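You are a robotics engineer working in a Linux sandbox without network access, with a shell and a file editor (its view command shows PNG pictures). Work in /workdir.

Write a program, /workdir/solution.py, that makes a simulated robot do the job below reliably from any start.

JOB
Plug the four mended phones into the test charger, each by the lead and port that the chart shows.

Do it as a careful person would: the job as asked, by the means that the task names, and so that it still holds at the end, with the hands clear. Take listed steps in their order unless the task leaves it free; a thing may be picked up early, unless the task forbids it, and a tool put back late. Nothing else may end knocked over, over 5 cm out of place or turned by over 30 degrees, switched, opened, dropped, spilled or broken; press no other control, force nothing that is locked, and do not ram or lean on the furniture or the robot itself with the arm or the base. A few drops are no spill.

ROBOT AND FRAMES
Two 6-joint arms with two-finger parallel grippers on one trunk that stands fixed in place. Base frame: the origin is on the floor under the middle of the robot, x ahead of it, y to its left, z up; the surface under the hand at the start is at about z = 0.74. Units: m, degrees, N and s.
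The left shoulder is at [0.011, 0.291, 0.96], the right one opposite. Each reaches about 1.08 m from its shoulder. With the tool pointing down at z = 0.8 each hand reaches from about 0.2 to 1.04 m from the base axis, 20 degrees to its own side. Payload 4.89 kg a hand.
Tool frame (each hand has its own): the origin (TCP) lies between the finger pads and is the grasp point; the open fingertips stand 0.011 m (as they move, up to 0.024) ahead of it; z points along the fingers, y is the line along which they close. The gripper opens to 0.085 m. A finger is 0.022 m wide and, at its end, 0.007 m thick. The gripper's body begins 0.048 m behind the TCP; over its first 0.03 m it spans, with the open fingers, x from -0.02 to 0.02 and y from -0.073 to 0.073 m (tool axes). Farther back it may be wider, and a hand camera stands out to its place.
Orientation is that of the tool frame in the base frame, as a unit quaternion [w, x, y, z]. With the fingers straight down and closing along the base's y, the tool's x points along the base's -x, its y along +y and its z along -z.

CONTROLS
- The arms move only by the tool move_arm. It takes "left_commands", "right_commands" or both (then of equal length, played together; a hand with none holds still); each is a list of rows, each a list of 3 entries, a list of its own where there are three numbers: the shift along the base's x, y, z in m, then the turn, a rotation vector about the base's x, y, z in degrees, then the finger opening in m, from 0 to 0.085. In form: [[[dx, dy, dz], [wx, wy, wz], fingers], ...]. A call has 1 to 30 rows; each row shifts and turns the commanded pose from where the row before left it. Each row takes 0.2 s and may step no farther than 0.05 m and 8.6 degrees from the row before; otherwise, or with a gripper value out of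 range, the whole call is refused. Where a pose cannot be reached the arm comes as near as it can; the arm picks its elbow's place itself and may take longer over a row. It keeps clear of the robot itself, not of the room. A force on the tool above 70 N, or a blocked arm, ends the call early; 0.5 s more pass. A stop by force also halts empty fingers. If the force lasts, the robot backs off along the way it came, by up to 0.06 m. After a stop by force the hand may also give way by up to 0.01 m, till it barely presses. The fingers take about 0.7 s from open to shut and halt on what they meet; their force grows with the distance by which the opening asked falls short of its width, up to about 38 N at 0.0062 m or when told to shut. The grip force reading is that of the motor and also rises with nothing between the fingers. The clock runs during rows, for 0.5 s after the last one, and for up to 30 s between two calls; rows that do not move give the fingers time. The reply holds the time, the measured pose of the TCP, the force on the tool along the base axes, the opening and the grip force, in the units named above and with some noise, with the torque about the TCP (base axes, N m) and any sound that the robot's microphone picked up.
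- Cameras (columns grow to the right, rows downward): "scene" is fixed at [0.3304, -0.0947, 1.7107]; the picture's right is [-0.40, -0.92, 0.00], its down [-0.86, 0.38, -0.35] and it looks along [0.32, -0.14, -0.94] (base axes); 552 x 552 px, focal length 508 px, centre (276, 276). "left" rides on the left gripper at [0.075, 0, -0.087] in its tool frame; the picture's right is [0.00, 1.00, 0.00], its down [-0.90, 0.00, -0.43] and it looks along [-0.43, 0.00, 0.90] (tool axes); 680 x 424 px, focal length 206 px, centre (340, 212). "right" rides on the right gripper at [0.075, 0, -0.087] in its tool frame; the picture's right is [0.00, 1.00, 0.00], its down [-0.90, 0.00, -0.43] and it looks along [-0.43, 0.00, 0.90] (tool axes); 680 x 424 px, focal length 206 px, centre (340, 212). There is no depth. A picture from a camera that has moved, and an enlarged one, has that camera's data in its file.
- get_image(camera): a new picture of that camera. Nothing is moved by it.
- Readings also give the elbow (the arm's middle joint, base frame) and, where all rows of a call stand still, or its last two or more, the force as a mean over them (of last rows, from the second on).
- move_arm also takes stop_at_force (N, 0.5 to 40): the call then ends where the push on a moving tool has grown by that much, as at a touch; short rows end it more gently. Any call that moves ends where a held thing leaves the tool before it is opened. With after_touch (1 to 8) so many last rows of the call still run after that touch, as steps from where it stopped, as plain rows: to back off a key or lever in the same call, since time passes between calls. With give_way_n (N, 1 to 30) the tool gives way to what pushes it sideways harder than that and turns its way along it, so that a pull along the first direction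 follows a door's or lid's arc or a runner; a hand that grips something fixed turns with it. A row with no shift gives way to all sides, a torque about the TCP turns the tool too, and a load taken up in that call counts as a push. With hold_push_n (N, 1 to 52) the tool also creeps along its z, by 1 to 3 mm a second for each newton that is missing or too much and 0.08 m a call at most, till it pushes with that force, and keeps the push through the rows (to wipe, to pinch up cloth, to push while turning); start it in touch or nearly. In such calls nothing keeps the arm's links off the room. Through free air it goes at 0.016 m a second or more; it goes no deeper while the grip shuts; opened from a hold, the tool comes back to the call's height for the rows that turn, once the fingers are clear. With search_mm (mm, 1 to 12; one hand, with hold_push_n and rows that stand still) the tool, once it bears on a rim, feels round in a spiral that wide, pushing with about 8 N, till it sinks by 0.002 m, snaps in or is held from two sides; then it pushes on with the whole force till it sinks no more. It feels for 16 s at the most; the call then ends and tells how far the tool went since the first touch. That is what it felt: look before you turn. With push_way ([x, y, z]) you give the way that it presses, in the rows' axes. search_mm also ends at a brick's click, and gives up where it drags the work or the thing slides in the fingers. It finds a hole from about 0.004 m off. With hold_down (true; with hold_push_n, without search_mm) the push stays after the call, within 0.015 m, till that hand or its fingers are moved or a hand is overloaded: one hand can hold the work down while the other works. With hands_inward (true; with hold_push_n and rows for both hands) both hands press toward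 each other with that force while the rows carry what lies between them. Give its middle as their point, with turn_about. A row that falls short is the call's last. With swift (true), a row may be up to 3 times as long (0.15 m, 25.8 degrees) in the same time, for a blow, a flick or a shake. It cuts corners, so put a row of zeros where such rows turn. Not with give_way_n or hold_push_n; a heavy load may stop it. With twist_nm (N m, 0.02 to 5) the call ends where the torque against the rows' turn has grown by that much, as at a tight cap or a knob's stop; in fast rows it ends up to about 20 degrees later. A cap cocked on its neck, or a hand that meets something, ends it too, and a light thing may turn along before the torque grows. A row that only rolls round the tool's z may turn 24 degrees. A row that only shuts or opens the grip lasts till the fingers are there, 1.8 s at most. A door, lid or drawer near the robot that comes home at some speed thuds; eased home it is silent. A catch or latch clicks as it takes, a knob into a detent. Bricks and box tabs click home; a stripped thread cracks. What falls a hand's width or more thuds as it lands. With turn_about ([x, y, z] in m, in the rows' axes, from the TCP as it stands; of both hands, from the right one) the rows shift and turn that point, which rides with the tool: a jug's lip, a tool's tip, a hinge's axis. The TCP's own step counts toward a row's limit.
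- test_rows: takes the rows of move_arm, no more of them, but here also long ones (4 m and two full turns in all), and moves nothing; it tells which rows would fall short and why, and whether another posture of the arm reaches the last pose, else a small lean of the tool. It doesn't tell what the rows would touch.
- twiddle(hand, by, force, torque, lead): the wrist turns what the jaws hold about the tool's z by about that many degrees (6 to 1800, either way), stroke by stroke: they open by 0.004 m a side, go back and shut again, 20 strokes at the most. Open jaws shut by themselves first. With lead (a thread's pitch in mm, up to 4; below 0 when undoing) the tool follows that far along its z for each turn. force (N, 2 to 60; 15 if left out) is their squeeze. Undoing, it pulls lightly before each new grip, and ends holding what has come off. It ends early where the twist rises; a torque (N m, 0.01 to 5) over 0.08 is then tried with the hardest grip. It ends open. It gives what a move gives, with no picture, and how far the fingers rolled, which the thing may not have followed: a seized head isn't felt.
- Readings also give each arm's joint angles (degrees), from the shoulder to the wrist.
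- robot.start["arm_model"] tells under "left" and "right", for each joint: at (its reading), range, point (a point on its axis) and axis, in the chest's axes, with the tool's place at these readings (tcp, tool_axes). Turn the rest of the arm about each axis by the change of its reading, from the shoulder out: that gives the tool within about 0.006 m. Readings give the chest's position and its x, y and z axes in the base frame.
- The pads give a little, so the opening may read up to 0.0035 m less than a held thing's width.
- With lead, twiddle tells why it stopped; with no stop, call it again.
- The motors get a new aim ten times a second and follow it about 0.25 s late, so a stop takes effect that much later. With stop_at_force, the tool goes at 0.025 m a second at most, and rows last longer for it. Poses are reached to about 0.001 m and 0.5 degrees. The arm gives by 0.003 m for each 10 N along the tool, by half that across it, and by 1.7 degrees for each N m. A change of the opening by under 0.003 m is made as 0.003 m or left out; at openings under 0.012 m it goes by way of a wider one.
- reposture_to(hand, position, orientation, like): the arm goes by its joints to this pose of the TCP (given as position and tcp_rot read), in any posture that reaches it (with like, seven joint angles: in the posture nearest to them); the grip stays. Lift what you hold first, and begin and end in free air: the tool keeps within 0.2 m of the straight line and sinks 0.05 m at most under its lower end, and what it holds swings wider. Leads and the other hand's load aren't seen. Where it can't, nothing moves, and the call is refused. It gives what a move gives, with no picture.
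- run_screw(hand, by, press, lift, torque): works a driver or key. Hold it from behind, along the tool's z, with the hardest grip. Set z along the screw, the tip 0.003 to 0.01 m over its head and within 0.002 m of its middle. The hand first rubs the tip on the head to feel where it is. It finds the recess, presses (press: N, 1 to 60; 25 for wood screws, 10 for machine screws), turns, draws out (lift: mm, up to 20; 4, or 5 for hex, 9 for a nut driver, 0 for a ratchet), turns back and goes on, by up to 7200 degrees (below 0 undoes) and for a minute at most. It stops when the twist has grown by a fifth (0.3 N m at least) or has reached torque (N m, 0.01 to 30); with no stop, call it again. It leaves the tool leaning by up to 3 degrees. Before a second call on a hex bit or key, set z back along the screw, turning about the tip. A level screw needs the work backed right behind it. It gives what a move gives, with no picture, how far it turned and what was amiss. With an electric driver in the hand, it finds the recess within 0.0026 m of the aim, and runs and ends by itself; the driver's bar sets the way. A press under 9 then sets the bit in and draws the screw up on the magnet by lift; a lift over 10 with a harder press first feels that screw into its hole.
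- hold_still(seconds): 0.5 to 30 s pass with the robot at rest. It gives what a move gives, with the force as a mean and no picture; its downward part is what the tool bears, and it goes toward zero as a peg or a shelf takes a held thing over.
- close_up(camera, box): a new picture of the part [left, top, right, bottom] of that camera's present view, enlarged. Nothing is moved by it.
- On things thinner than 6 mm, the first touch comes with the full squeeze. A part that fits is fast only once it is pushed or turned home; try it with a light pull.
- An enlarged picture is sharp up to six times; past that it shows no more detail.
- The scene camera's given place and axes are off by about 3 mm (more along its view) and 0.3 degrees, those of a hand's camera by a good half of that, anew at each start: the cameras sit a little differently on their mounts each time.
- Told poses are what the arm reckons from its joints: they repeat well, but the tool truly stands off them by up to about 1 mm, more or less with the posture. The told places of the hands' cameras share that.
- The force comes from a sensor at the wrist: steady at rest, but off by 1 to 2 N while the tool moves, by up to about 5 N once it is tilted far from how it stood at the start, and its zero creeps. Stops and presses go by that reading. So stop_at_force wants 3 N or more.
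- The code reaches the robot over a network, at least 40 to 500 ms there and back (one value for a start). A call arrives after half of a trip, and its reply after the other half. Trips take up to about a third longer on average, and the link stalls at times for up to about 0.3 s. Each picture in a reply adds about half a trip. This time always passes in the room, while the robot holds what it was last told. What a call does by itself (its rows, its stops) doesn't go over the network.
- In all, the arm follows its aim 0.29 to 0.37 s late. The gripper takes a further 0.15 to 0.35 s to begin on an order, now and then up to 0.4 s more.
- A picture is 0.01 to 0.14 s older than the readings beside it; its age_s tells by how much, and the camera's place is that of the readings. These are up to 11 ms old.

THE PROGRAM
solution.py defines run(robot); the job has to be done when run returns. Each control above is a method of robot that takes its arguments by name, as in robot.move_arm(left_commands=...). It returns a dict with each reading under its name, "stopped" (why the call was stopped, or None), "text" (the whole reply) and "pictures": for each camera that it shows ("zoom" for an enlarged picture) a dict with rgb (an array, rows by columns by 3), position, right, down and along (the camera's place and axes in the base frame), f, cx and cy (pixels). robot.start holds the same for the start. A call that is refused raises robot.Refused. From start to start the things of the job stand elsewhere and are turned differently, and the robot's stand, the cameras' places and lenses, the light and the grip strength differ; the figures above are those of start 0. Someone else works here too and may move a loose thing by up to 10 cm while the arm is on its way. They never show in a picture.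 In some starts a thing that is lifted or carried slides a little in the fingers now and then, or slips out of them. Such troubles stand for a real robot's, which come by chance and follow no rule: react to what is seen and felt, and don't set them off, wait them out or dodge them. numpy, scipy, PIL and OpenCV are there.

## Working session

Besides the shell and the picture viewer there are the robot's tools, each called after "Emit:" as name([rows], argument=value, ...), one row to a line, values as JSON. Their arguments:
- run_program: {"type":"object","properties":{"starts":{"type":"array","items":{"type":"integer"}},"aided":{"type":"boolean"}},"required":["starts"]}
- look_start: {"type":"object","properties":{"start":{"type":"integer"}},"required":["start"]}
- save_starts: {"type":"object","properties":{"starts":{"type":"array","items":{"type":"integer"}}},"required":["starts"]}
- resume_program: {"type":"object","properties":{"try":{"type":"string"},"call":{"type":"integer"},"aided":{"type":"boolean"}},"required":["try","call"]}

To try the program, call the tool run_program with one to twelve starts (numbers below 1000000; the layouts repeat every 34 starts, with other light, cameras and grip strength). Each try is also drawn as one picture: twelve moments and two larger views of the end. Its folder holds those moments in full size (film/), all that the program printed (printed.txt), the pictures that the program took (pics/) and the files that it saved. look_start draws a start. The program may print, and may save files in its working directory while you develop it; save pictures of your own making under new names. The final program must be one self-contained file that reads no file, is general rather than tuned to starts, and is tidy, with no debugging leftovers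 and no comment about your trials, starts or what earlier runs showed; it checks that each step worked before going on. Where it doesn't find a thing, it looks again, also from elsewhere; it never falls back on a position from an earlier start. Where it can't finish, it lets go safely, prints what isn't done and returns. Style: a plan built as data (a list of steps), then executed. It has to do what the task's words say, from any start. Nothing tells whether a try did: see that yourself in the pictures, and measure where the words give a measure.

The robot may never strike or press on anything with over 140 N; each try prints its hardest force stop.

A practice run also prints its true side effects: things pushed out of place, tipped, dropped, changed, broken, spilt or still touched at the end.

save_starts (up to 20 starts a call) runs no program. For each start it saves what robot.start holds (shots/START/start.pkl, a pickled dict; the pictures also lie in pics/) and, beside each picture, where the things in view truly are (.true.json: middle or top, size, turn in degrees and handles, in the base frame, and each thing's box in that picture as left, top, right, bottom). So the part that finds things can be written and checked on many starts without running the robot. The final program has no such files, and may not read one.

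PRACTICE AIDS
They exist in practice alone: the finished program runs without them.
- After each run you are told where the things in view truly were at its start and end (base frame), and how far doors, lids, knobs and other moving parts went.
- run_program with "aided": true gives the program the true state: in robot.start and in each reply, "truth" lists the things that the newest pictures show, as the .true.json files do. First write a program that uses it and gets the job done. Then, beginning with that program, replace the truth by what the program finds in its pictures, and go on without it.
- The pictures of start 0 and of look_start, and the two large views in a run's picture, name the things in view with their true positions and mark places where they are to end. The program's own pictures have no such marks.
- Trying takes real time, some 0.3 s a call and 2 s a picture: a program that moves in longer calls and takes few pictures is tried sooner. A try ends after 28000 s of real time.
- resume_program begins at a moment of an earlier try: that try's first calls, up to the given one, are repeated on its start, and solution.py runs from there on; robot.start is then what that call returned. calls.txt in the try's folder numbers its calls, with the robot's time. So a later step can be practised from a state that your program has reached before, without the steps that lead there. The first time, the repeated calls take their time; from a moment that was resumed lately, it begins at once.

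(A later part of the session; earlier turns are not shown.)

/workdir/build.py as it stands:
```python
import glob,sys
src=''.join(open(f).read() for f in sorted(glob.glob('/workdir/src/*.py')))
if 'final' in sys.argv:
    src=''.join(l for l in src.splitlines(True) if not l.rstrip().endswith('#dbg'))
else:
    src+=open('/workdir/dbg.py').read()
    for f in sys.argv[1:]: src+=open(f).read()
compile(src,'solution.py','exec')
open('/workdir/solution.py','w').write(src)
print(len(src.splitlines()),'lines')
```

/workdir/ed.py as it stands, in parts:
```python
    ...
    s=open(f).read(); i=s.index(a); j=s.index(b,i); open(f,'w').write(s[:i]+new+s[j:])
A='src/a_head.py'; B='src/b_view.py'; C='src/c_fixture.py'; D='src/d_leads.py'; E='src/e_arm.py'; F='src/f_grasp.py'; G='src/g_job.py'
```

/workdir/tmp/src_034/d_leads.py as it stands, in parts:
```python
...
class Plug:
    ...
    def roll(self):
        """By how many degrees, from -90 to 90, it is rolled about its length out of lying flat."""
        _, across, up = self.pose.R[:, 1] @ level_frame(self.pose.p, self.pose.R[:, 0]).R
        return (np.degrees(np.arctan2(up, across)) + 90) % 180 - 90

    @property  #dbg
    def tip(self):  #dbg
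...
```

```bash
cd /workdir && python3 build.py final && grep -nE "dbg|note\(|show\(|keep\(|tell\(|watched|pickle|open\(|truth" solution.py; awk 'length>120' solution.py | wc -l; python3 - <<'E'
import ast,builtins,re
s=open('/workdir/solution.py').read()
t=ast.parse(s)
names={n.id for n in ast.walk(t) if isinstance(n,ast.Name) and isinstance(n.ctx,ast.Load)}
attrs={n.attr for n in ast.walk(t) if isinstance(n,ast.Attribute)}
defs={n.name for n in ast.walk(t) if isinstance(n,(ast.FunctionDef,ast.ClassDef))}
stores={n.id for n in ast.walk(t) if isinstance(n,ast.Name) and isinstance(n.ctx,ast.Store)}
args={a.arg for n in ast.walk(t) if isinstance(n,ast.arguments) for a in n.args+n.kwonlyargs+[x for x in (n.vararg,n.kwarg) if x]}
imps={(a.asname or a.name) for n in ast.walk(t) if isinstance(n,(ast.Import,ast.ImportFrom)) for a in n.names}
exc={n.name for n in ast.walk(t) if isinstance(n,ast.ExceptHandler) and n.name}
print('unused defs',defs-names-attrs); print('unused stores',stores-names-attrs); print('unused imports',imps-names)
print('undefined',names-defs-stores-args-imps-exc-set(dir(builtins)))
print('blank runs',[s[:m.start()].count('\n') for m in re.finditer(r'\n{4,}',s)])
E
grep -n "^#\|  # " solution.py | cut -c1-140; tail -22 solution.py; cp solution.py tmp/solution_final_a.py; md5sum solution.py
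```

```text
1623 lines
0
unused defs {'__init__', 'run', '__str__', '__matmul__'}
unused stores {'_'}
unused imports set()
undefined set()
blank runs [454]
26:# Least and greatest hue, in degrees, and least saturation of each lead.
28:# Red, green and blue of each phone, as shares of the white one's.
31:# Sizes of the things, in metres.
42:# Places of the tool from which to look for the charger.
44:# Sets of places from which to look at a lead: ahead of the charger, beside the lead, over the table.
48:# Places, from the charger, from which to look at the seated plugs.
50:# Places about a socket's middle at which to try a plug.
53:# How freely a fit may move a plug (see Pose.nudged): one that lies, and one between the fingers.
56:# Ways to lay a plug over that stands on edge, in degrees: how far to roll it, and its bearing and
57:# its heading, both from straight in front of its other end.
61:# The force at which a carry stops, and how far from its other, seated end a plug may be carried.
98:# ---------------------------------------------------------------- geometry
166:# ---------------------------------------------------------------- pictures
254:# ---------------------------------------------------------------- charger, phones and chart
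442:# ---------------------------------------------------------------- leads and plugs
619:# ---------------------------------------------------------------- arms
802:# ---------------------------------------------------------------- grasps
944:# ---------------------------------------------------------------- the job
1037:    # ------------------------------------------------------------ looking about
1161:    # ------------------------------------------------------------ finding a plug
1237:    # ------------------------------------------------------------ taking and laying down
1446:    # ------------------------------------------------------------ plugging
                if not steps:
                    return
                overview = self.overview()
                step = self.next_step(steps, overview)
                step.tries, idle = step.tries + 1, 0
                self.attempt(step, overview)
            except Trouble as trouble:
                print(f"Mishap: {trouble}.")
                self.recover()


def run(robot):
    job = Job(robot)
    try:
        plan = job.make_plan()
        job.carry_out(plan)
    except Trouble as trouble:
        print(f"Not done: {trouble}.")
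        return
    for step in plan:
        if not step.done:
            print(f"Not done: {step}.")
d9995e6c371fa1ccff83f6db2bfa1c72  solution.py
```

```bash
cd /workdir && python3 - <<'E'
p='src/d_leads.py'; s=open(p).read()
s=s.replace("% 180 - 90\n\n    @property  #dbg","% 180 - 90\n    #dbg\n    @property  #dbg")
open(p,'w').write(s)
E
python3 build.py final && sed -n 448,462p solution.py && grep -c dbg solution.py; cp solution.py tmp/solution_final_a.py; md5sum solution.py
```

```text
1622 lines
    pose: Pose
    misfit: float

    @property
    def roll(self):
        """By how many degrees, from -90 to 90, it is rolled about its length out of lying flat."""
        _, across, up = self.pose.R[:, 1] @ level_frame(self.pose.p, self.pose.R[:, 0]).R
        return (np.degrees(np.arctan2(up, across)) + 90) % 180 - 90


def crossings(own, others, pixel_size):
    """In how many places the pixels of other leads cut those of one lead in two."""
    labels, _ = ndimage.label(own, np.ones((3, 3)))
    own = own & (np.bincount(labels.ravel()) * pixel_size ** 2 > 1.5e-5)[labels]
    bridges = cv2.dilate(others.astype(np.uint8), disc(2)) & cv2.dilate(own.astype(np.uint8), disc(0.009 / pixel_size))
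0
a464a306dfd8d8d0cdc074333597c37a  solution.py
```

Emit:
run_program(starts=[52,53,54,55,56,102,103,104,105,109,110,133])

```text
start 52: the program ran to its end; ended at 930 s after 354 calls; force stops 0; side effects: none; picture: runs/035_start52/film.png
truly, at the start (base frame, m): yellow lead middle [0.63, -0.188, 0.742]; wide yellow plug middle [0.699, -0.114, 0.744], turned -57.0 degrees; slim yellow plug middle [0.726, -0.156, 0.744], turned -57.0 degrees; blue lead middle [0.663, -0.286, 0.742]; wide blue plug middle [0.746, -0.228, 0.744], turned -69.0 degrees; slim blue plug middle [0.764, -0.275, 0.744], turned -69.0 degrees; orange lead middle [0.706, -0.436, 0.742]; wide orange plug middle [0.779, -0.366, 0.744], turned -61.0 degrees; slim orange plug middle [0.803, -0.41, 0.744], turned -61.0 degrees; red lead middle [0.617, 0.054, 0.742]; wide red plug middle [0.722, 0.053, 0.744], turned -113.0 degrees; slim red plug middle [0.702, 0.007, 0.744], turned -113.0 degrees; bridge contact middle [0.656, 0.121, 0.755], turned -90.0 degrees; plus contact middle [0.722, 0.121, 0.755], turned -90.0 degrees; minus contact middle [0.656, 0.169, 0.755], turned -90.0 degrees; bridge contact middle [0.722, 0.169, 0.755], turned -90.0 degrees
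truly, at the end (base frame, m): yellow lead middle [0.892, -0.104, 0.845]; wide yellow plug middle [0.826, -0.099, 0.789], turned 89.0 degrees; slim yellow plug middle [0.903, -0.124, 0.899], turned 91.0 degrees; blue lead middle [0.878, -0.101, 0.84]; wide blue plug middle [0.826, -0.143, 0.788], turned 90.0 degrees; slim blue plug middle [0.903, -0.042, 0.899], turned 90.0 degrees; orange lead middle [0.883, -0.228, 0.852]; wide orange plug middle [0.826, -0.187, 0.789], turned 89.0 degrees; slim orange plug middle [0.903, -0.288, 0.899], turned 91.0 degrees; red lead middle [0.876, -0.232, 0.849]; wide red plug middle [0.826, -0.231, 0.789], turned 90.0 degrees; slim red plug middle [0.903, -0.206, 0.899], turned -90.0 degrees; black phone middle [0.903, -0.206, 0.816], turned -90.0 degrees; green phone middle [0.903, -0.288, 0.816], turned -90.0 degrees; pink phone middle [0.903, -0.124, 0.816], turned -90.0 degrees; white phone middle [0.903, -0.042, 0.816], turned -90.0 degrees

start 53: the program ran to its end; ended at 910 s after 411 calls; force stops 0; side effects: none; picture: runs/035_start53/film.png
truly, at the start (base frame, m): yellow lead middle [0.575, -0.102, 0.742]; wide yellow plug middle [0.677, -0.098, 0.744], turned -102.0 degrees; slim yellow plug middle [0.666, -0.147, 0.744], turned -102.0 degrees; blue lead middle [0.564, -0.227, 0.742]; wide blue plug middle [0.659, -0.189, 0.744], turned -83.0 degrees; slim blue plug middle [0.665, -0.239, 0.744], turned -83.0 degrees; orange lead middle [0.542, -0.393, 0.742]; wide orange plug middle [0.625, -0.336, 0.744], turned -70.0 degrees; slim orange plug middle [0.642, -0.382, 0.744], turned -70.0 degrees; red lead middle [0.593, 0.014, 0.742]; wide red plug middle [0.692, -0.009,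 0.744], turned -118.0 degrees; slim red plug middle [0.669, -0.054, 0.744], turned -118.0 degrees; bridge contact middle [0.606, 0.121, 0.755], turned -90.0 degrees; minus contact middle [0.606, 0.169, 0.755], turned -90.0 degrees; plus contact middle [0.672, 0.121, 0.755], turned -90.0 degrees; bridge contact middle [0.672, 0.169, 0.755], turned -90.0 degrees
truly, at the end (base frame, m): yellow lead middle [0.835, -0.072, 0.853]; wide yellow plug middle [0.776, -0.099, 0.789], turned 91.0 degrees; slim yellow plug middle [0.853, -0.124, 0.899], turned 90.0 degrees; blue lead middle [0.825, -0.082, 0.854]; wide blue plug middle [0.776, -0.143, 0.789], turned 90.0 degrees; slim blue plug middle [0.853, -0.042, 0.899], turned 90.0 degrees; orange lead middle [0.858, -0.241, 0.852]; wide orange plug middle [0.776, -0.187, 0.788], turned 90.0 degrees; slim orange plug middle [0.853, -0.287, 0.899], turned 91.0 degrees; red lead middle [0.821, -0.213, 0.848]; wide red plug middle [0.776, -0.231, 0.788], turned 91.0 degrees; slim red plug middle [0.853, -0.206, 0.899], turned 89.0 degrees; black phone middle [0.853, -0.206, 0.816], turned -90.0 degrees; green phone middle [0.853, -0.288, 0.816], turned -90.0 degrees; pink phone middle [0.853, -0.124, 0.816], turned -90.0 degrees; white phone middle [0.853, -0.042, 0.816], turned -90.0 degrees

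start 54: the program ran to its end; ended at 1048 s after 479 calls; force stops 0; side effects: none; picture: runs/035_start54/film.png
truly, at the start (base frame, m): yellow lead middle [0.623, -0.133, 0.742]; wide yellow plug middle [0.724, -0.131, 0.744], turned -103.0 degrees; slim yellow plug middle [0.713, -0.18, 0.744], turned -103.0 degrees; blue lead middle [0.629, -0.223, 0.742]; wide blue plug middle [0.728, -0.248, 0.744], turned -118.0 degrees; slim blue plug middle [0.704, -0.291, 0.744], turned -118.0 degrees; orange lead middle [0.66, -0.324, 0.742]; wide orange plug middle [0.762, -0.341, 0.744], turned -118.0 degrees; slim orange plug middle [0.739, -0.385, 0.744], turned -118.0 degrees; red lead middle [0.76, -0.016, 0.742]; wide red plug middle [0.862, -0.007, 0.744], turned -100.0 degrees; slim red plug middle [0.853, -0.057, 0.744], turned -100.0 degrees; bridge contact middle [0.656, 0.071, 0.755], turned -90.0 degrees; minus contact middle [0.656, 0.119, 0.755], turned -90.0 degrees; plus contact middle [0.722, 0.071, 0.755], turned -90.0 degrees; bridge contact middle [0.722, 0.119, 0.755], turned -90.0 degrees
truly, at the end (base frame, m): yellow lead middle [0.883, -0.123, 0.856]; wide yellow plug middle [0.826, -0.149, 0.789], turned 91.0 degrees; slim yellow plug middle [0.903, -0.174, 0.899], turned 90.0 degrees; blue lead middle [0.877, -0.116, 0.852]; wide blue plug middle [0.826, -0.193, 0.789], turned 91.0 degrees; slim blue plug middle [0.903, -0.092, 0.899], turned 90.0 degrees; orange lead middle [0.863, -0.264, 0.878]; wide orange plug middle [0.826, -0.237, 0.789], turned -89.0 degrees; slim orange plug middle [0.903, -0.338, 0.899], turned -90.0 degrees; red lead middle [0.861, -0.251, 0.851]; wide red plug middle [0.826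, -0.281, 0.789], turned 90.0 degrees; slim red plug middle [0.903, -0.256, 0.899], turned 89.0 degrees; black phone middle [0.903, -0.256, 0.816], turned -90.0 degrees; green phone middle [0.903, -0.338, 0.816], turned -90.0 degrees; pink phone middle [0.903, -0.174, 0.816], turned -90.0 degrees; white phone middle [0.903, -0.092, 0.816], turned -90.0 degrees

start 55: the program ran to its end; ended at 1116 s after 423 calls; force stops 0; side effects: none; picture: runs/035_start55/film.png
truly, at the start (base frame, m): yellow lead middle [0.674, -0.26, 0.742]; wide yellow plug middle [0.764, -0.212, 0.744], turned -76.0 degrees; slim yellow plug middle [0.776, -0.261, 0.744], turned -76.0 degrees; blue lead middle [0.658, -0.379, 0.742]; wide blue plug middle [0.75, -0.336, 0.744], turned -79.0 degrees; slim blue plug middle [0.76, -0.385, 0.744], turned -79.0 degrees; orange lead middle [0.611, -0.461, 0.743]; wide orange plug middle [0.684, -0.39, 0.745], turned -60.0 degrees; slim orange plug middle [0.709, -0.434, 0.744], turned -60.0 degrees; red lead middle [0.612, -0.047, 0.742]; wide red plug middle [0.714, -0.052, 0.744], turned -109.0 degrees; slim red plug middle [0.698, -0.099, 0.744], turned -109.0 degrees; bridge contact middle [0.656, 0.021, 0.755], turned -90.0 degrees; minus contact middle [0.656, 0.069, 0.755], turned -90.0 degrees; plus contact middle [0.722, 0.021, 0.755], turned -90.0 degrees; bridge contact middle [0.722, 0.069, 0.755], turned -90.0 degrees
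truly, at the end (base frame, m): yellow lead middle [0.885, -0.194, 0.851]; wide yellow plug middle [0.826, -0.199, 0.788], turned 90.0 degrees; slim yellow plug middle [0.903, -0.224, 0.899], turned 90.0 degrees; blue lead middle [0.865, -0.22, 0.877]; wide blue plug middle [0.826, -0.243, 0.788], turned 90.0 degrees; slim blue plug middle [0.903, -0.142, 0.899], turned 90.0 degrees; orange lead middle [0.905, -0.342, 0.851]; wide orange plug middle [0.826, -0.287, 0.789], turned 89.0 degrees; slim orange plug middle [0.903, -0.388, 0.899], turned 88.0 degrees; red lead middle [0.86, -0.292, 0.848]; wide red plug middle [0.826, -0.331, 0.788], turned 90.0 degrees; slim red plug middle [0.903, -0.306, 0.899], turned -90.0 degrees; black phone middle [0.903, -0.306, 0.816], turned -90.0 degrees; green phone middle [0.903, -0.388, 0.816], turned -90.0 degrees; pink phone middle [0.903, -0.224, 0.816], turned -90.0 degrees; white phone middle [0.903, -0.142, 0.816], turned -90.0 degrees

start 56: the program ran to its end; ended at 1130 s after 512 calls; force stops 0; side effects: none; picture: runs/035_start56/film.png
truly, at the start (base frame, m): yellow lead middle [0.601, -0.153, 0.742]; wide yellow plug middle [0.684, -0.12, 0.744], turned -84.0 degrees; slim yellow plug middle [0.71, -0.156, 0.744], turned -89.0 degrees; blue lead middle [0.672, -0.208, 0.742]; wide blue plug middle [0.77, -0.179, 0.744], turned -88.0 degrees; slim blue plug middle [0.771, -0.229, 0.744], turned -88.0 degrees; orange lead middle [0.757, -0.298, 0.742]; wide orange plug middle [0.849, -0.34, 0.744], turned -129.0 degrees; slim orange plug middle [0.818, -0.379, 0.744], turned -129.0 degrees; red lead middle [0.627, -0.053, 0.742]; wide red plug middle [0.718, -0.009, 0.744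], turned -78.0 degrees; slim red plug middle [0.728, -0.058, 0.744], turned -80.0 degrees; bridge contact middle [0.656, 0.121, 0.755], turned -90.0 degrees; minus contact middle [0.656, 0.169, 0.755], turned -90.0 degrees; plus contact middle [0.722, 0.121, 0.755], turned -90.0 degrees; bridge contact middle [0.722, 0.169, 0.755], turned -90.0 degrees
truly, at the end (base frame, m): yellow lead middle [0.884, -0.068, 0.859]; wide yellow plug middle [0.826, -0.099, 0.789], turned 90.0 degrees; slim yellow plug middle [0.903, -0.123, 0.899], turned 91.0 degrees; blue lead middle [0.882, -0.062, 0.847]; wide blue plug middle [0.826, -0.142, 0.789], turned 90.0 degrees; slim blue plug middle [0.903, -0.042, 0.899], turned -91.0 degrees; orange lead middle [0.876, -0.206, 0.868]; wide orange plug middle [0.826, -0.187, 0.789], turned 90.0 degrees; slim orange plug middle [0.903, -0.288, 0.899], turned 91.0 degrees; red lead middle [0.867, -0.209, 0.854]; wide red plug middle [0.826, -0.231, 0.789], turned 90.0 degrees; slim red plug middle [0.903, -0.206, 0.899], turned -90.0 degrees; black phone middle [0.903, -0.206, 0.816], turned -90.0 degrees; green phone middle [0.903, -0.288, 0.816], turned -90.0 degrees; pink phone middle [0.903, -0.124, 0.816], turned -90.0 degrees; white phone middle [0.903, -0.042, 0.816], turned -90.0 degrees

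start 102: the program ran to its end; ended at 1212 s after 581 calls; force stops 0; side effects: none; picture: runs/035_start102/film.png
truly, at the start (base frame, m): yellow lead middle [0.534, -0.126, 0.743]; wide yellow plug middle [0.627, -0.091, 0.744], turned -80.0 degrees; slim yellow plug middle [0.636, -0.139, 0.744], turned -86.0 degrees; blue lead middle [0.534, -0.196, 0.742]; wide blue plug middle [0.636, -0.194, 0.744], turned -104.0 degrees; slim blue plug middle [0.624, -0.243, 0.744], turned -104.0 degrees; orange lead middle [0.483, -0.274, 0.742]; wide orange plug middle [0.584, -0.284, 0.744], turned -110.0 degrees; slim orange plug middle [0.566, -0.331, 0.744], turned -110.0 degrees; red lead middle [0.644, 0.032, 0.742]; wide red plug middle [0.741, 0.064, 0.744], turned -86.0 degrees; slim red plug middle [0.744, 0.014, 0.744], turned -86.0 degrees; bridge contact middle [0.556, 0.121, 0.755], turned -90.0 degrees; plus contact middle [0.622, 0.121, 0.755], turned -90.0 degrees; minus contact middle [0.556, 0.169, 0.755], turned -90.0 degrees; bridge contact middle [0.622, 0.169, 0.755], turned -90.0 degrees
truly, at the end (base frame, m): yellow lead middle [0.783, -0.07, 0.854]; wide yellow plug middle [0.726, -0.099, 0.789], turned 90.0 degrees; slim yellow plug middle [0.803, -0.124, 0.899], turned 89.0 degrees; blue lead middle [0.776, -0.081, 0.853]; wide blue plug middle [0.726, -0.143, 0.789], turned 90.0 degrees; slim blue plug middle [0.803, -0.042, 0.899], turned 90.0 degrees; orange lead middle [0.777, -0.207, 0.867]; wide orange plug middle [0.726, -0.187, 0.789], turned 89.0 degrees; slim orange plug middle [0.803, -0.287, 0.899], turned 90.0 degrees; red lead middle [0.767, -0.209, 0.852]; wide red plug middle [0.726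, -0.231, 0.789], turned 90.0 degrees; slim red plug middle [0.803, -0.206, 0.899], turned -89.0 degrees; black phone middle [0.803, -0.206, 0.816], turned -90.0 degrees; green phone middle [0.803, -0.288, 0.816], turned -90.0 degrees; pink phone middle [0.803, -0.124, 0.816], turned -90.0 degrees; white phone middle [0.803, -0.042, 0.816], turned -90.0 degrees

start 103: the program ran to its end; ended at 967 s after 357 calls; force stops 0; side effects: none; picture: runs/035_start103/film.png
truly, at the start (base frame, m): yellow lead middle [0.618, -0.088, 0.744]; wide yellow plug middle [0.718, -0.072, 0.745], turned -94.0 degrees; slim yellow plug middle [0.713, -0.122, 0.744], turned -96.0 degrees; blue lead middle [0.659, -0.188, 0.742]; wide blue plug middle [0.76, -0.174, 0.744], turned -96.0 degrees; slim blue plug middle [0.754, -0.224, 0.744], turned -96.0 degrees; orange lead middle [0.679, -0.391, 0.742]; wide orange plug middle [0.771, -0.347, 0.744], turned -79.0 degrees; slim orange plug middle [0.78, -0.397, 0.744], turned -79.0 degrees; red lead middle [0.653, -0.041, 0.742]; wide red plug middle [0.738, 0.016, 0.744], turned -70.0 degrees; slim red plug middle [0.755, -0.031, 0.744], turned -71.0 degrees; bridge contact middle [0.656, 0.121, 0.755], turned -90.0 degrees; minus contact middle [0.656, 0.169, 0.755], turned -90.0 degrees; plus contact middle [0.722, 0.121, 0.755], turned -90.0 degrees; bridge contact middle [0.722, 0.169, 0.755], turned -90.0 degrees
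truly, at the end (base frame, m): yellow lead middle [0.884, -0.07, 0.854]; wide yellow plug middle [0.826, -0.099, 0.788], turned 90.0 degrees; slim yellow plug middle [0.903, -0.123, 0.899], turned 90.0 degrees; blue lead middle [0.875, -0.08, 0.853]; wide blue plug middle [0.826, -0.143, 0.788], turned 91.0 degrees; slim blue plug middle [0.903, -0.042, 0.899], turned 89.0 degrees; orange lead middle [0.906, -0.243, 0.851]; wide orange plug middle [0.826, -0.186, 0.789], turned 89.0 degrees; slim orange plug middle [0.903, -0.288, 0.899], turned 91.0 degrees; red lead middle [0.864, -0.2, 0.849]; wide red plug middle [0.826, -0.231, 0.788], turned 90.0 degrees; slim red plug middle [0.904, -0.205, 0.899], turned 91.0 degrees; black phone middle [0.903, -0.205, 0.816], turned -90.0 degrees; green phone middle [0.903, -0.288, 0.816], turned -90.0 degrees; pink phone middle [0.903, -0.124, 0.816], turned -90.0 degrees; white phone middle [0.903, -0.042, 0.816], turned -90.0 degrees

start 104: the program ran to its end; ended at 1020 s after 438 calls; force stops 0; side effects: none; picture: runs/035_start104/film.png
truly, at the start (base frame, m): yellow lead middle [0.643, -0.157, 0.742]; wide yellow plug middle [0.742, -0.134, 0.744], turned -91.0 degrees; slim yellow plug middle [0.741, -0.184, 0.744], turned -91.0 degrees; blue lead middle [0.627, -0.251, 0.742]; wide blue plug middle [0.728, -0.235, 0.744], turned -95.0 degrees; slim blue plug middle [0.723, -0.284, 0.744], turned -95.0 degrees; orange lead middle [0.667, -0.474, 0.742]; wide orange plug middle [0.746, -0.41, 0.744], turned -65.0 degrees; slim orange plug middle [0.767, -0.455, 0.744], turned -65.0 degrees; red lead middle [0.636, -0.032, 0.742]; wide red plug middle [0.733, -0.001, 0.744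], turned -87.0 degrees; slim red plug middle [0.736, -0.051, 0.744], turned -87.0 degrees; bridge contact middle [0.656, 0.071, 0.755], turned -90.0 degrees; minus contact middle [0.656, 0.119, 0.755], turned -90.0 degrees; plus contact middle [0.722, 0.071, 0.755], turned -90.0 degrees; bridge contact middle [0.722, 0.119, 0.755], turned -90.0 degrees
truly, at the end (base frame, m): yellow lead middle [0.884, -0.119, 0.857]; wide yellow plug middle [0.826, -0.149, 0.789], turned 90.0 degrees; slim yellow plug middle [0.903, -0.173, 0.899], turned 90.0 degrees; blue lead middle [0.882, -0.111, 0.848]; wide blue plug middle [0.826, -0.193, 0.788], turned 90.0 degrees; slim blue plug middle [0.903, -0.092, 0.899], turned -92.0 degrees; orange lead middle [0.906, -0.29, 0.85]; wide orange plug middle [0.826, -0.237, 0.788], turned 89.0 degrees; slim orange plug middle [0.903, -0.338, 0.899], turned 90.0 degrees; red lead middle [0.871, -0.263, 0.848]; wide red plug middle [0.826, -0.281, 0.788], turned 90.0 degrees; slim red plug middle [0.903, -0.255, 0.899], turned 90.0 degrees; black phone middle [0.903, -0.256, 0.816], turned -90.0 degrees; green phone middle [0.903, -0.338, 0.816], turned -90.0 degrees; pink phone middle [0.903, -0.174, 0.816], turned -90.0 degrees; white phone middle [0.903, -0.092, 0.816], turned -90.0 degrees

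start 105: the program ran to its end; ended at 867 s after 355 calls; force stops 0; side effects: none; picture: runs/035_start105/film.png
truly, at the start (base frame, m): yellow lead middle [0.52, -0.226, 0.742]; wide yellow plug middle [0.592, -0.154, 0.744], turned -60.0 degrees; slim yellow plug middle [0.617, -0.198, 0.744], turned -60.0 degrees; blue lead middle [0.55, -0.325, 0.743]; wide blue plug middle [0.637, -0.268, 0.744], turned -76.0 degrees; slim blue plug middle [0.65, -0.317, 0.744], turned -76.0 degrees; orange lead middle [0.467, -0.384, 0.741]; wide orange plug middle [0.559, -0.342, 0.744], turned -80.0 degrees; slim orange plug middle [0.568, -0.391, 0.744], turned -80.0 degrees; red lead middle [0.47, -0.059, 0.742]; wide red plug middle [0.568, -0.033, 0.744], turned -90.0 degrees; slim red plug middle [0.568, -0.083, 0.744], turned -90.0 degrees; bridge contact middle [0.556, 0.071, 0.755], turned -90.0 degrees; minus contact middle [0.556, 0.119, 0.755], turned -90.0 degrees; plus contact middle [0.622, 0.071, 0.755], turned -90.0 degrees; bridge contact middle [0.622, 0.119, 0.755], turned -90.0 degrees
truly, at the end (base frame, m): yellow lead middle [0.794, -0.152, 0.846]; wide yellow plug middle [0.726, -0.149, 0.789], turned 90.0 degrees; slim yellow plug middle [0.803, -0.174, 0.899], turned 92.0 degrees; blue lead middle [0.764, -0.148, 0.851]; wide blue plug middle [0.726, -0.193, 0.789], turned 90.0 degrees; slim blue plug middle [0.803, -0.092, 0.899], turned 90.0 degrees; orange lead middle [0.799, -0.299, 0.884]; wide orange plug middle [0.726, -0.237, 0.789], turned 90.0 degrees; slim orange plug middle [0.803, -0.338, 0.899], turned 90.0 degrees; red lead middle [0.765, -0.251, 0.85]; wide red plug middle [0.726, -0.281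, 0.788], turned 90.0 degrees; slim red plug middle [0.803, -0.256, 0.899], turned 90.0 degrees; black phone middle [0.803, -0.256, 0.816], turned -90.0 degrees; green phone middle [0.803, -0.338, 0.816], turned -90.0 degrees; pink phone middle [0.803, -0.174, 0.816], turned -90.0 degrees; white phone middle [0.803, -0.092, 0.816], turned -90.0 degrees

start 109: the program ran to its end; ended at 897 s after 390 calls; force stops 0; side effects: none; picture: runs/035_start109/film.png
truly, at the start (base frame, m): yellow lead middle [0.629, -0.163, 0.743]; wide yellow plug middle [0.709, -0.101, 0.744], turned -67.0 degrees; slim yellow plug middle [0.729, -0.147, 0.744], turned -67.0 degrees; blue lead middle [0.635, -0.209, 0.743]; wide blue plug middle [0.745, -0.218, 0.744], turned -103.0 degrees; slim blue plug middle [0.714, -0.258, 0.744], turned -107.0 degrees; orange lead middle [0.615, -0.38, 0.742]; wide orange plug middle [0.705, -0.334, 0.744], turned -77.0 degrees; slim orange plug middle [0.716, -0.383, 0.744], turned -77.0 degrees; red lead middle [0.691, 0.0, 0.742]; wide red plug middle [0.797, 0.0, 0.744], turned -117.0 degrees; slim red plug middle [0.774, -0.044, 0.744], turned -117.0 degrees; bridge contact middle [0.656, 0.071, 0.755], turned -90.0 degrees; minus contact middle [0.656, 0.119, 0.755], turned -90.0 degrees; plus contact middle [0.722, 0.071, 0.755], turned -90.0 degrees; bridge contact middle [0.722, 0.119, 0.755], turned -90.0 degrees
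truly, at the end (base frame, m): yellow lead middle [0.886, -0.133, 0.853]; wide yellow plug middle [0.826, -0.149, 0.788], turned 90.0 degrees; slim yellow plug middle [0.903, -0.174, 0.899], turned 91.0 degrees; blue lead middle [0.863, -0.141, 0.851]; wide blue plug middle [0.826, -0.193, 0.788], turned 90.0 degrees; slim blue plug middle [0.903, -0.092, 0.899], turned 90.0 degrees; orange lead middle [0.878, -0.291, 0.85]; wide orange plug middle [0.826, -0.236, 0.789], turned 90.0 degrees; slim orange plug middle [0.903, -0.338, 0.899], turned 91.0 degrees; red lead middle [0.877, -0.26, 0.856]; wide red plug middle [0.826, -0.281, 0.788], turned 89.0 degrees; slim red plug middle [0.903, -0.256, 0.899], turned -90.0 degrees; black phone middle [0.903, -0.256, 0.816], turned -90.0 degrees; green phone middle [0.903, -0.338, 0.816], turned -90.0 degrees; pink phone middle [0.903, -0.174, 0.816], turned -90.0 degrees; white phone middle [0.903, -0.092, 0.816], turned -90.0 degrees

start 110: the program ran to its end; ended at 935 s after 359 calls; force stops 0; side effects: none; picture: runs/035_start110/film.png
truly, at the start (base frame, m): yellow lead middle [0.666, -0.162, 0.742]; wide yellow plug middle [0.741, -0.094, 0.744], turned -63.0 degrees; slim yellow plug middle [0.765, -0.138, 0.744], turned -62.0 degrees; blue lead middle [0.649, -0.197, 0.744]; wide blue plug middle [0.75, -0.202, 0.745], turned -107.0 degrees; slim blue plug middle [0.736, -0.249, 0.744], turned -105.0 degrees; orange lead middle [0.654, -0.362, 0.742]; wide orange plug middle [0.756, -0.363, 0.744], turned -105.0 degrees; slim orange plug middle [0.743, -0.411, 0.744], turned -105.0 degrees; red lead middle [0.708, 0.004, 0.742]; wide red plug middle [0.806, 0.033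, 0.744], turned -88.0 degrees; slim red plug middle [0.808, -0.017, 0.744], turned -88.0 degrees; bridge contact middle [0.656, 0.121, 0.755], turned -90.0 degrees; minus contact middle [0.656, 0.169, 0.755], turned -90.0 degrees; plus contact middle [0.722, 0.121, 0.755], turned -90.0 degrees; bridge contact middle [0.722, 0.169, 0.755], turned -90.0 degrees
truly, at the end (base frame, m): yellow lead middle [0.88, -0.136, 0.861]; wide yellow plug middle [0.826, -0.099, 0.789], turned 90.0 degrees; slim yellow plug middle [0.903, -0.124, 0.899], turned 89.0 degrees; blue lead middle [0.883, -0.062, 0.847]; wide blue plug middle [0.826, -0.143, 0.789], turned 91.0 degrees; slim blue plug middle [0.903, -0.042, 0.899], turned 90.0 degrees; orange lead middle [0.873, -0.207, 0.869]; wide orange plug middle [0.826, -0.187, 0.788], turned 90.0 degrees; slim orange plug middle [0.903, -0.288, 0.899], turned 90.0 degrees; red lead middle [0.878, -0.181, 0.852]; wide red plug middle [0.826, -0.231, 0.788], turned 90.0 degrees; slim red plug middle [0.903, -0.206, 0.899], turned 90.0 degrees; black phone middle [0.903, -0.206, 0.816], turned -90.0 degrees; green phone middle [0.903, -0.288, 0.816], turned -90.0 degrees; pink phone middle [0.903, -0.124, 0.816], turned -90.0 degrees; white phone middle [0.903, -0.042, 0.816], turned -90.0 degrees

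start 133: the program ran to its end; ended at 1028 s after 445 calls; force stops 0; side effects: none; picture: runs/035_start133/film.png
truly, at the start (base frame, m): yellow lead middle [0.638, -0.065, 0.742]; wide yellow plug middle [0.739, -0.07, 0.744], turned -105.0 degrees; slim yellow plug middle [0.725, -0.117, 0.744], turned -107.0 degrees; blue lead middle [0.604, -0.211, 0.742]; wide blue plug middle [0.706, -0.212, 0.744], turned -105.0 degrees; slim blue plug middle [0.693, -0.261, 0.744], turned -105.0 degrees; orange lead middle [0.731, -0.42, 0.742]; wide orange plug middle [0.817, -0.366, 0.744], turned -72.0 degrees; slim orange plug middle [0.832, -0.413, 0.744], turned -72.0 degrees; red lead middle [0.588, -0.001, 0.743]; wide red plug middle [0.689, 0.033, 0.744], turned -80.0 degrees; slim red plug middle [0.677, 0.009, 0.744], turned -68.0 degrees; bridge contact middle [0.656, 0.121, 0.755], turned -90.0 degrees; minus contact middle [0.656, 0.169, 0.755], turned -90.0 degrees; plus contact middle [0.722, 0.121, 0.755], turned -90.0 degrees; bridge contact middle [0.722, 0.169, 0.755], turned -90.0 degrees
truly, at the end (base frame, m): yellow lead middle [0.881, -0.071, 0.86]; wide yellow plug middle [0.826, -0.099, 0.788], turned 90.0 degrees; slim yellow plug middle [0.903, -0.124, 0.899], turned 90.0 degrees; blue lead middle [0.883, -0.062, 0.847]; wide blue plug middle [0.826, -0.143, 0.788], turned 91.0 degrees; slim blue plug middle [0.903, -0.042, 0.899], turned 89.0 degrees; orange lead middle [0.905, -0.243, 0.85]; wide orange plug middle [0.826, -0.187, 0.789], turned 89.0 degrees; slim orange plug middle [0.903, -0.288, 0.899], turned 92.0 degrees; red lead middle [0.877, -0.202, 0.865]; wide red plug middle [0.826, -0.231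, 0.788], turned -89.0 degrees; slim red plug middle [0.903, -0.206, 0.899], turned -90.0 degrees; black phone middle [0.903, -0.206, 0.816], turned -90.0 degrees; green phone middle [0.903, -0.288, 0.816], turned -90.0 degrees; pink phone middle [0.903, -0.124, 0.816], turned -90.0 degrees; white phone middle [0.903, -0.042, 0.816], turned -90.0 degrees
```

```bash
cd /workdir && for d in runs/035_*; do echo "$d: $(cat $d/printed.txt | tr '\n' ' ')"; done; head -5 runs/035_start102/calls.txt; grep -il -E "thud|crack|left the tool" runs/035_*/*.txt; ls runs/035_start102 runs/035_start102/film; md5sum solution.py
```

```text
runs/035_start102: 
runs/035_start103: 
runs/035_start104: 
runs/035_start105: 
runs/035_start109: 
runs/035_start110: 
runs/035_start133: 
runs/035_start52: 
runs/035_start53: 
runs/035_start54: 
runs/035_start55: 
runs/035_start56: 
1 4.2 s move_arm
2 6.6 s move_arm
3 6.7 s get_image
4 10.3 s move_arm
5 10.4 s close_up
runs/035_start102:
calls.txt
film
film.png
pics
printed.txt
solution.py

runs/035_start102/film:
00_0s.png
01_41s.png
02_80s.png
03_136s.png
04_203s.png
05_288s.png
06_382s.png
07_531s.png
08_729s.png
09_900s.png
10_1052s.png
11_1212s.png
a464a306dfd8d8d0cdc074333597c37a  solution.py
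```

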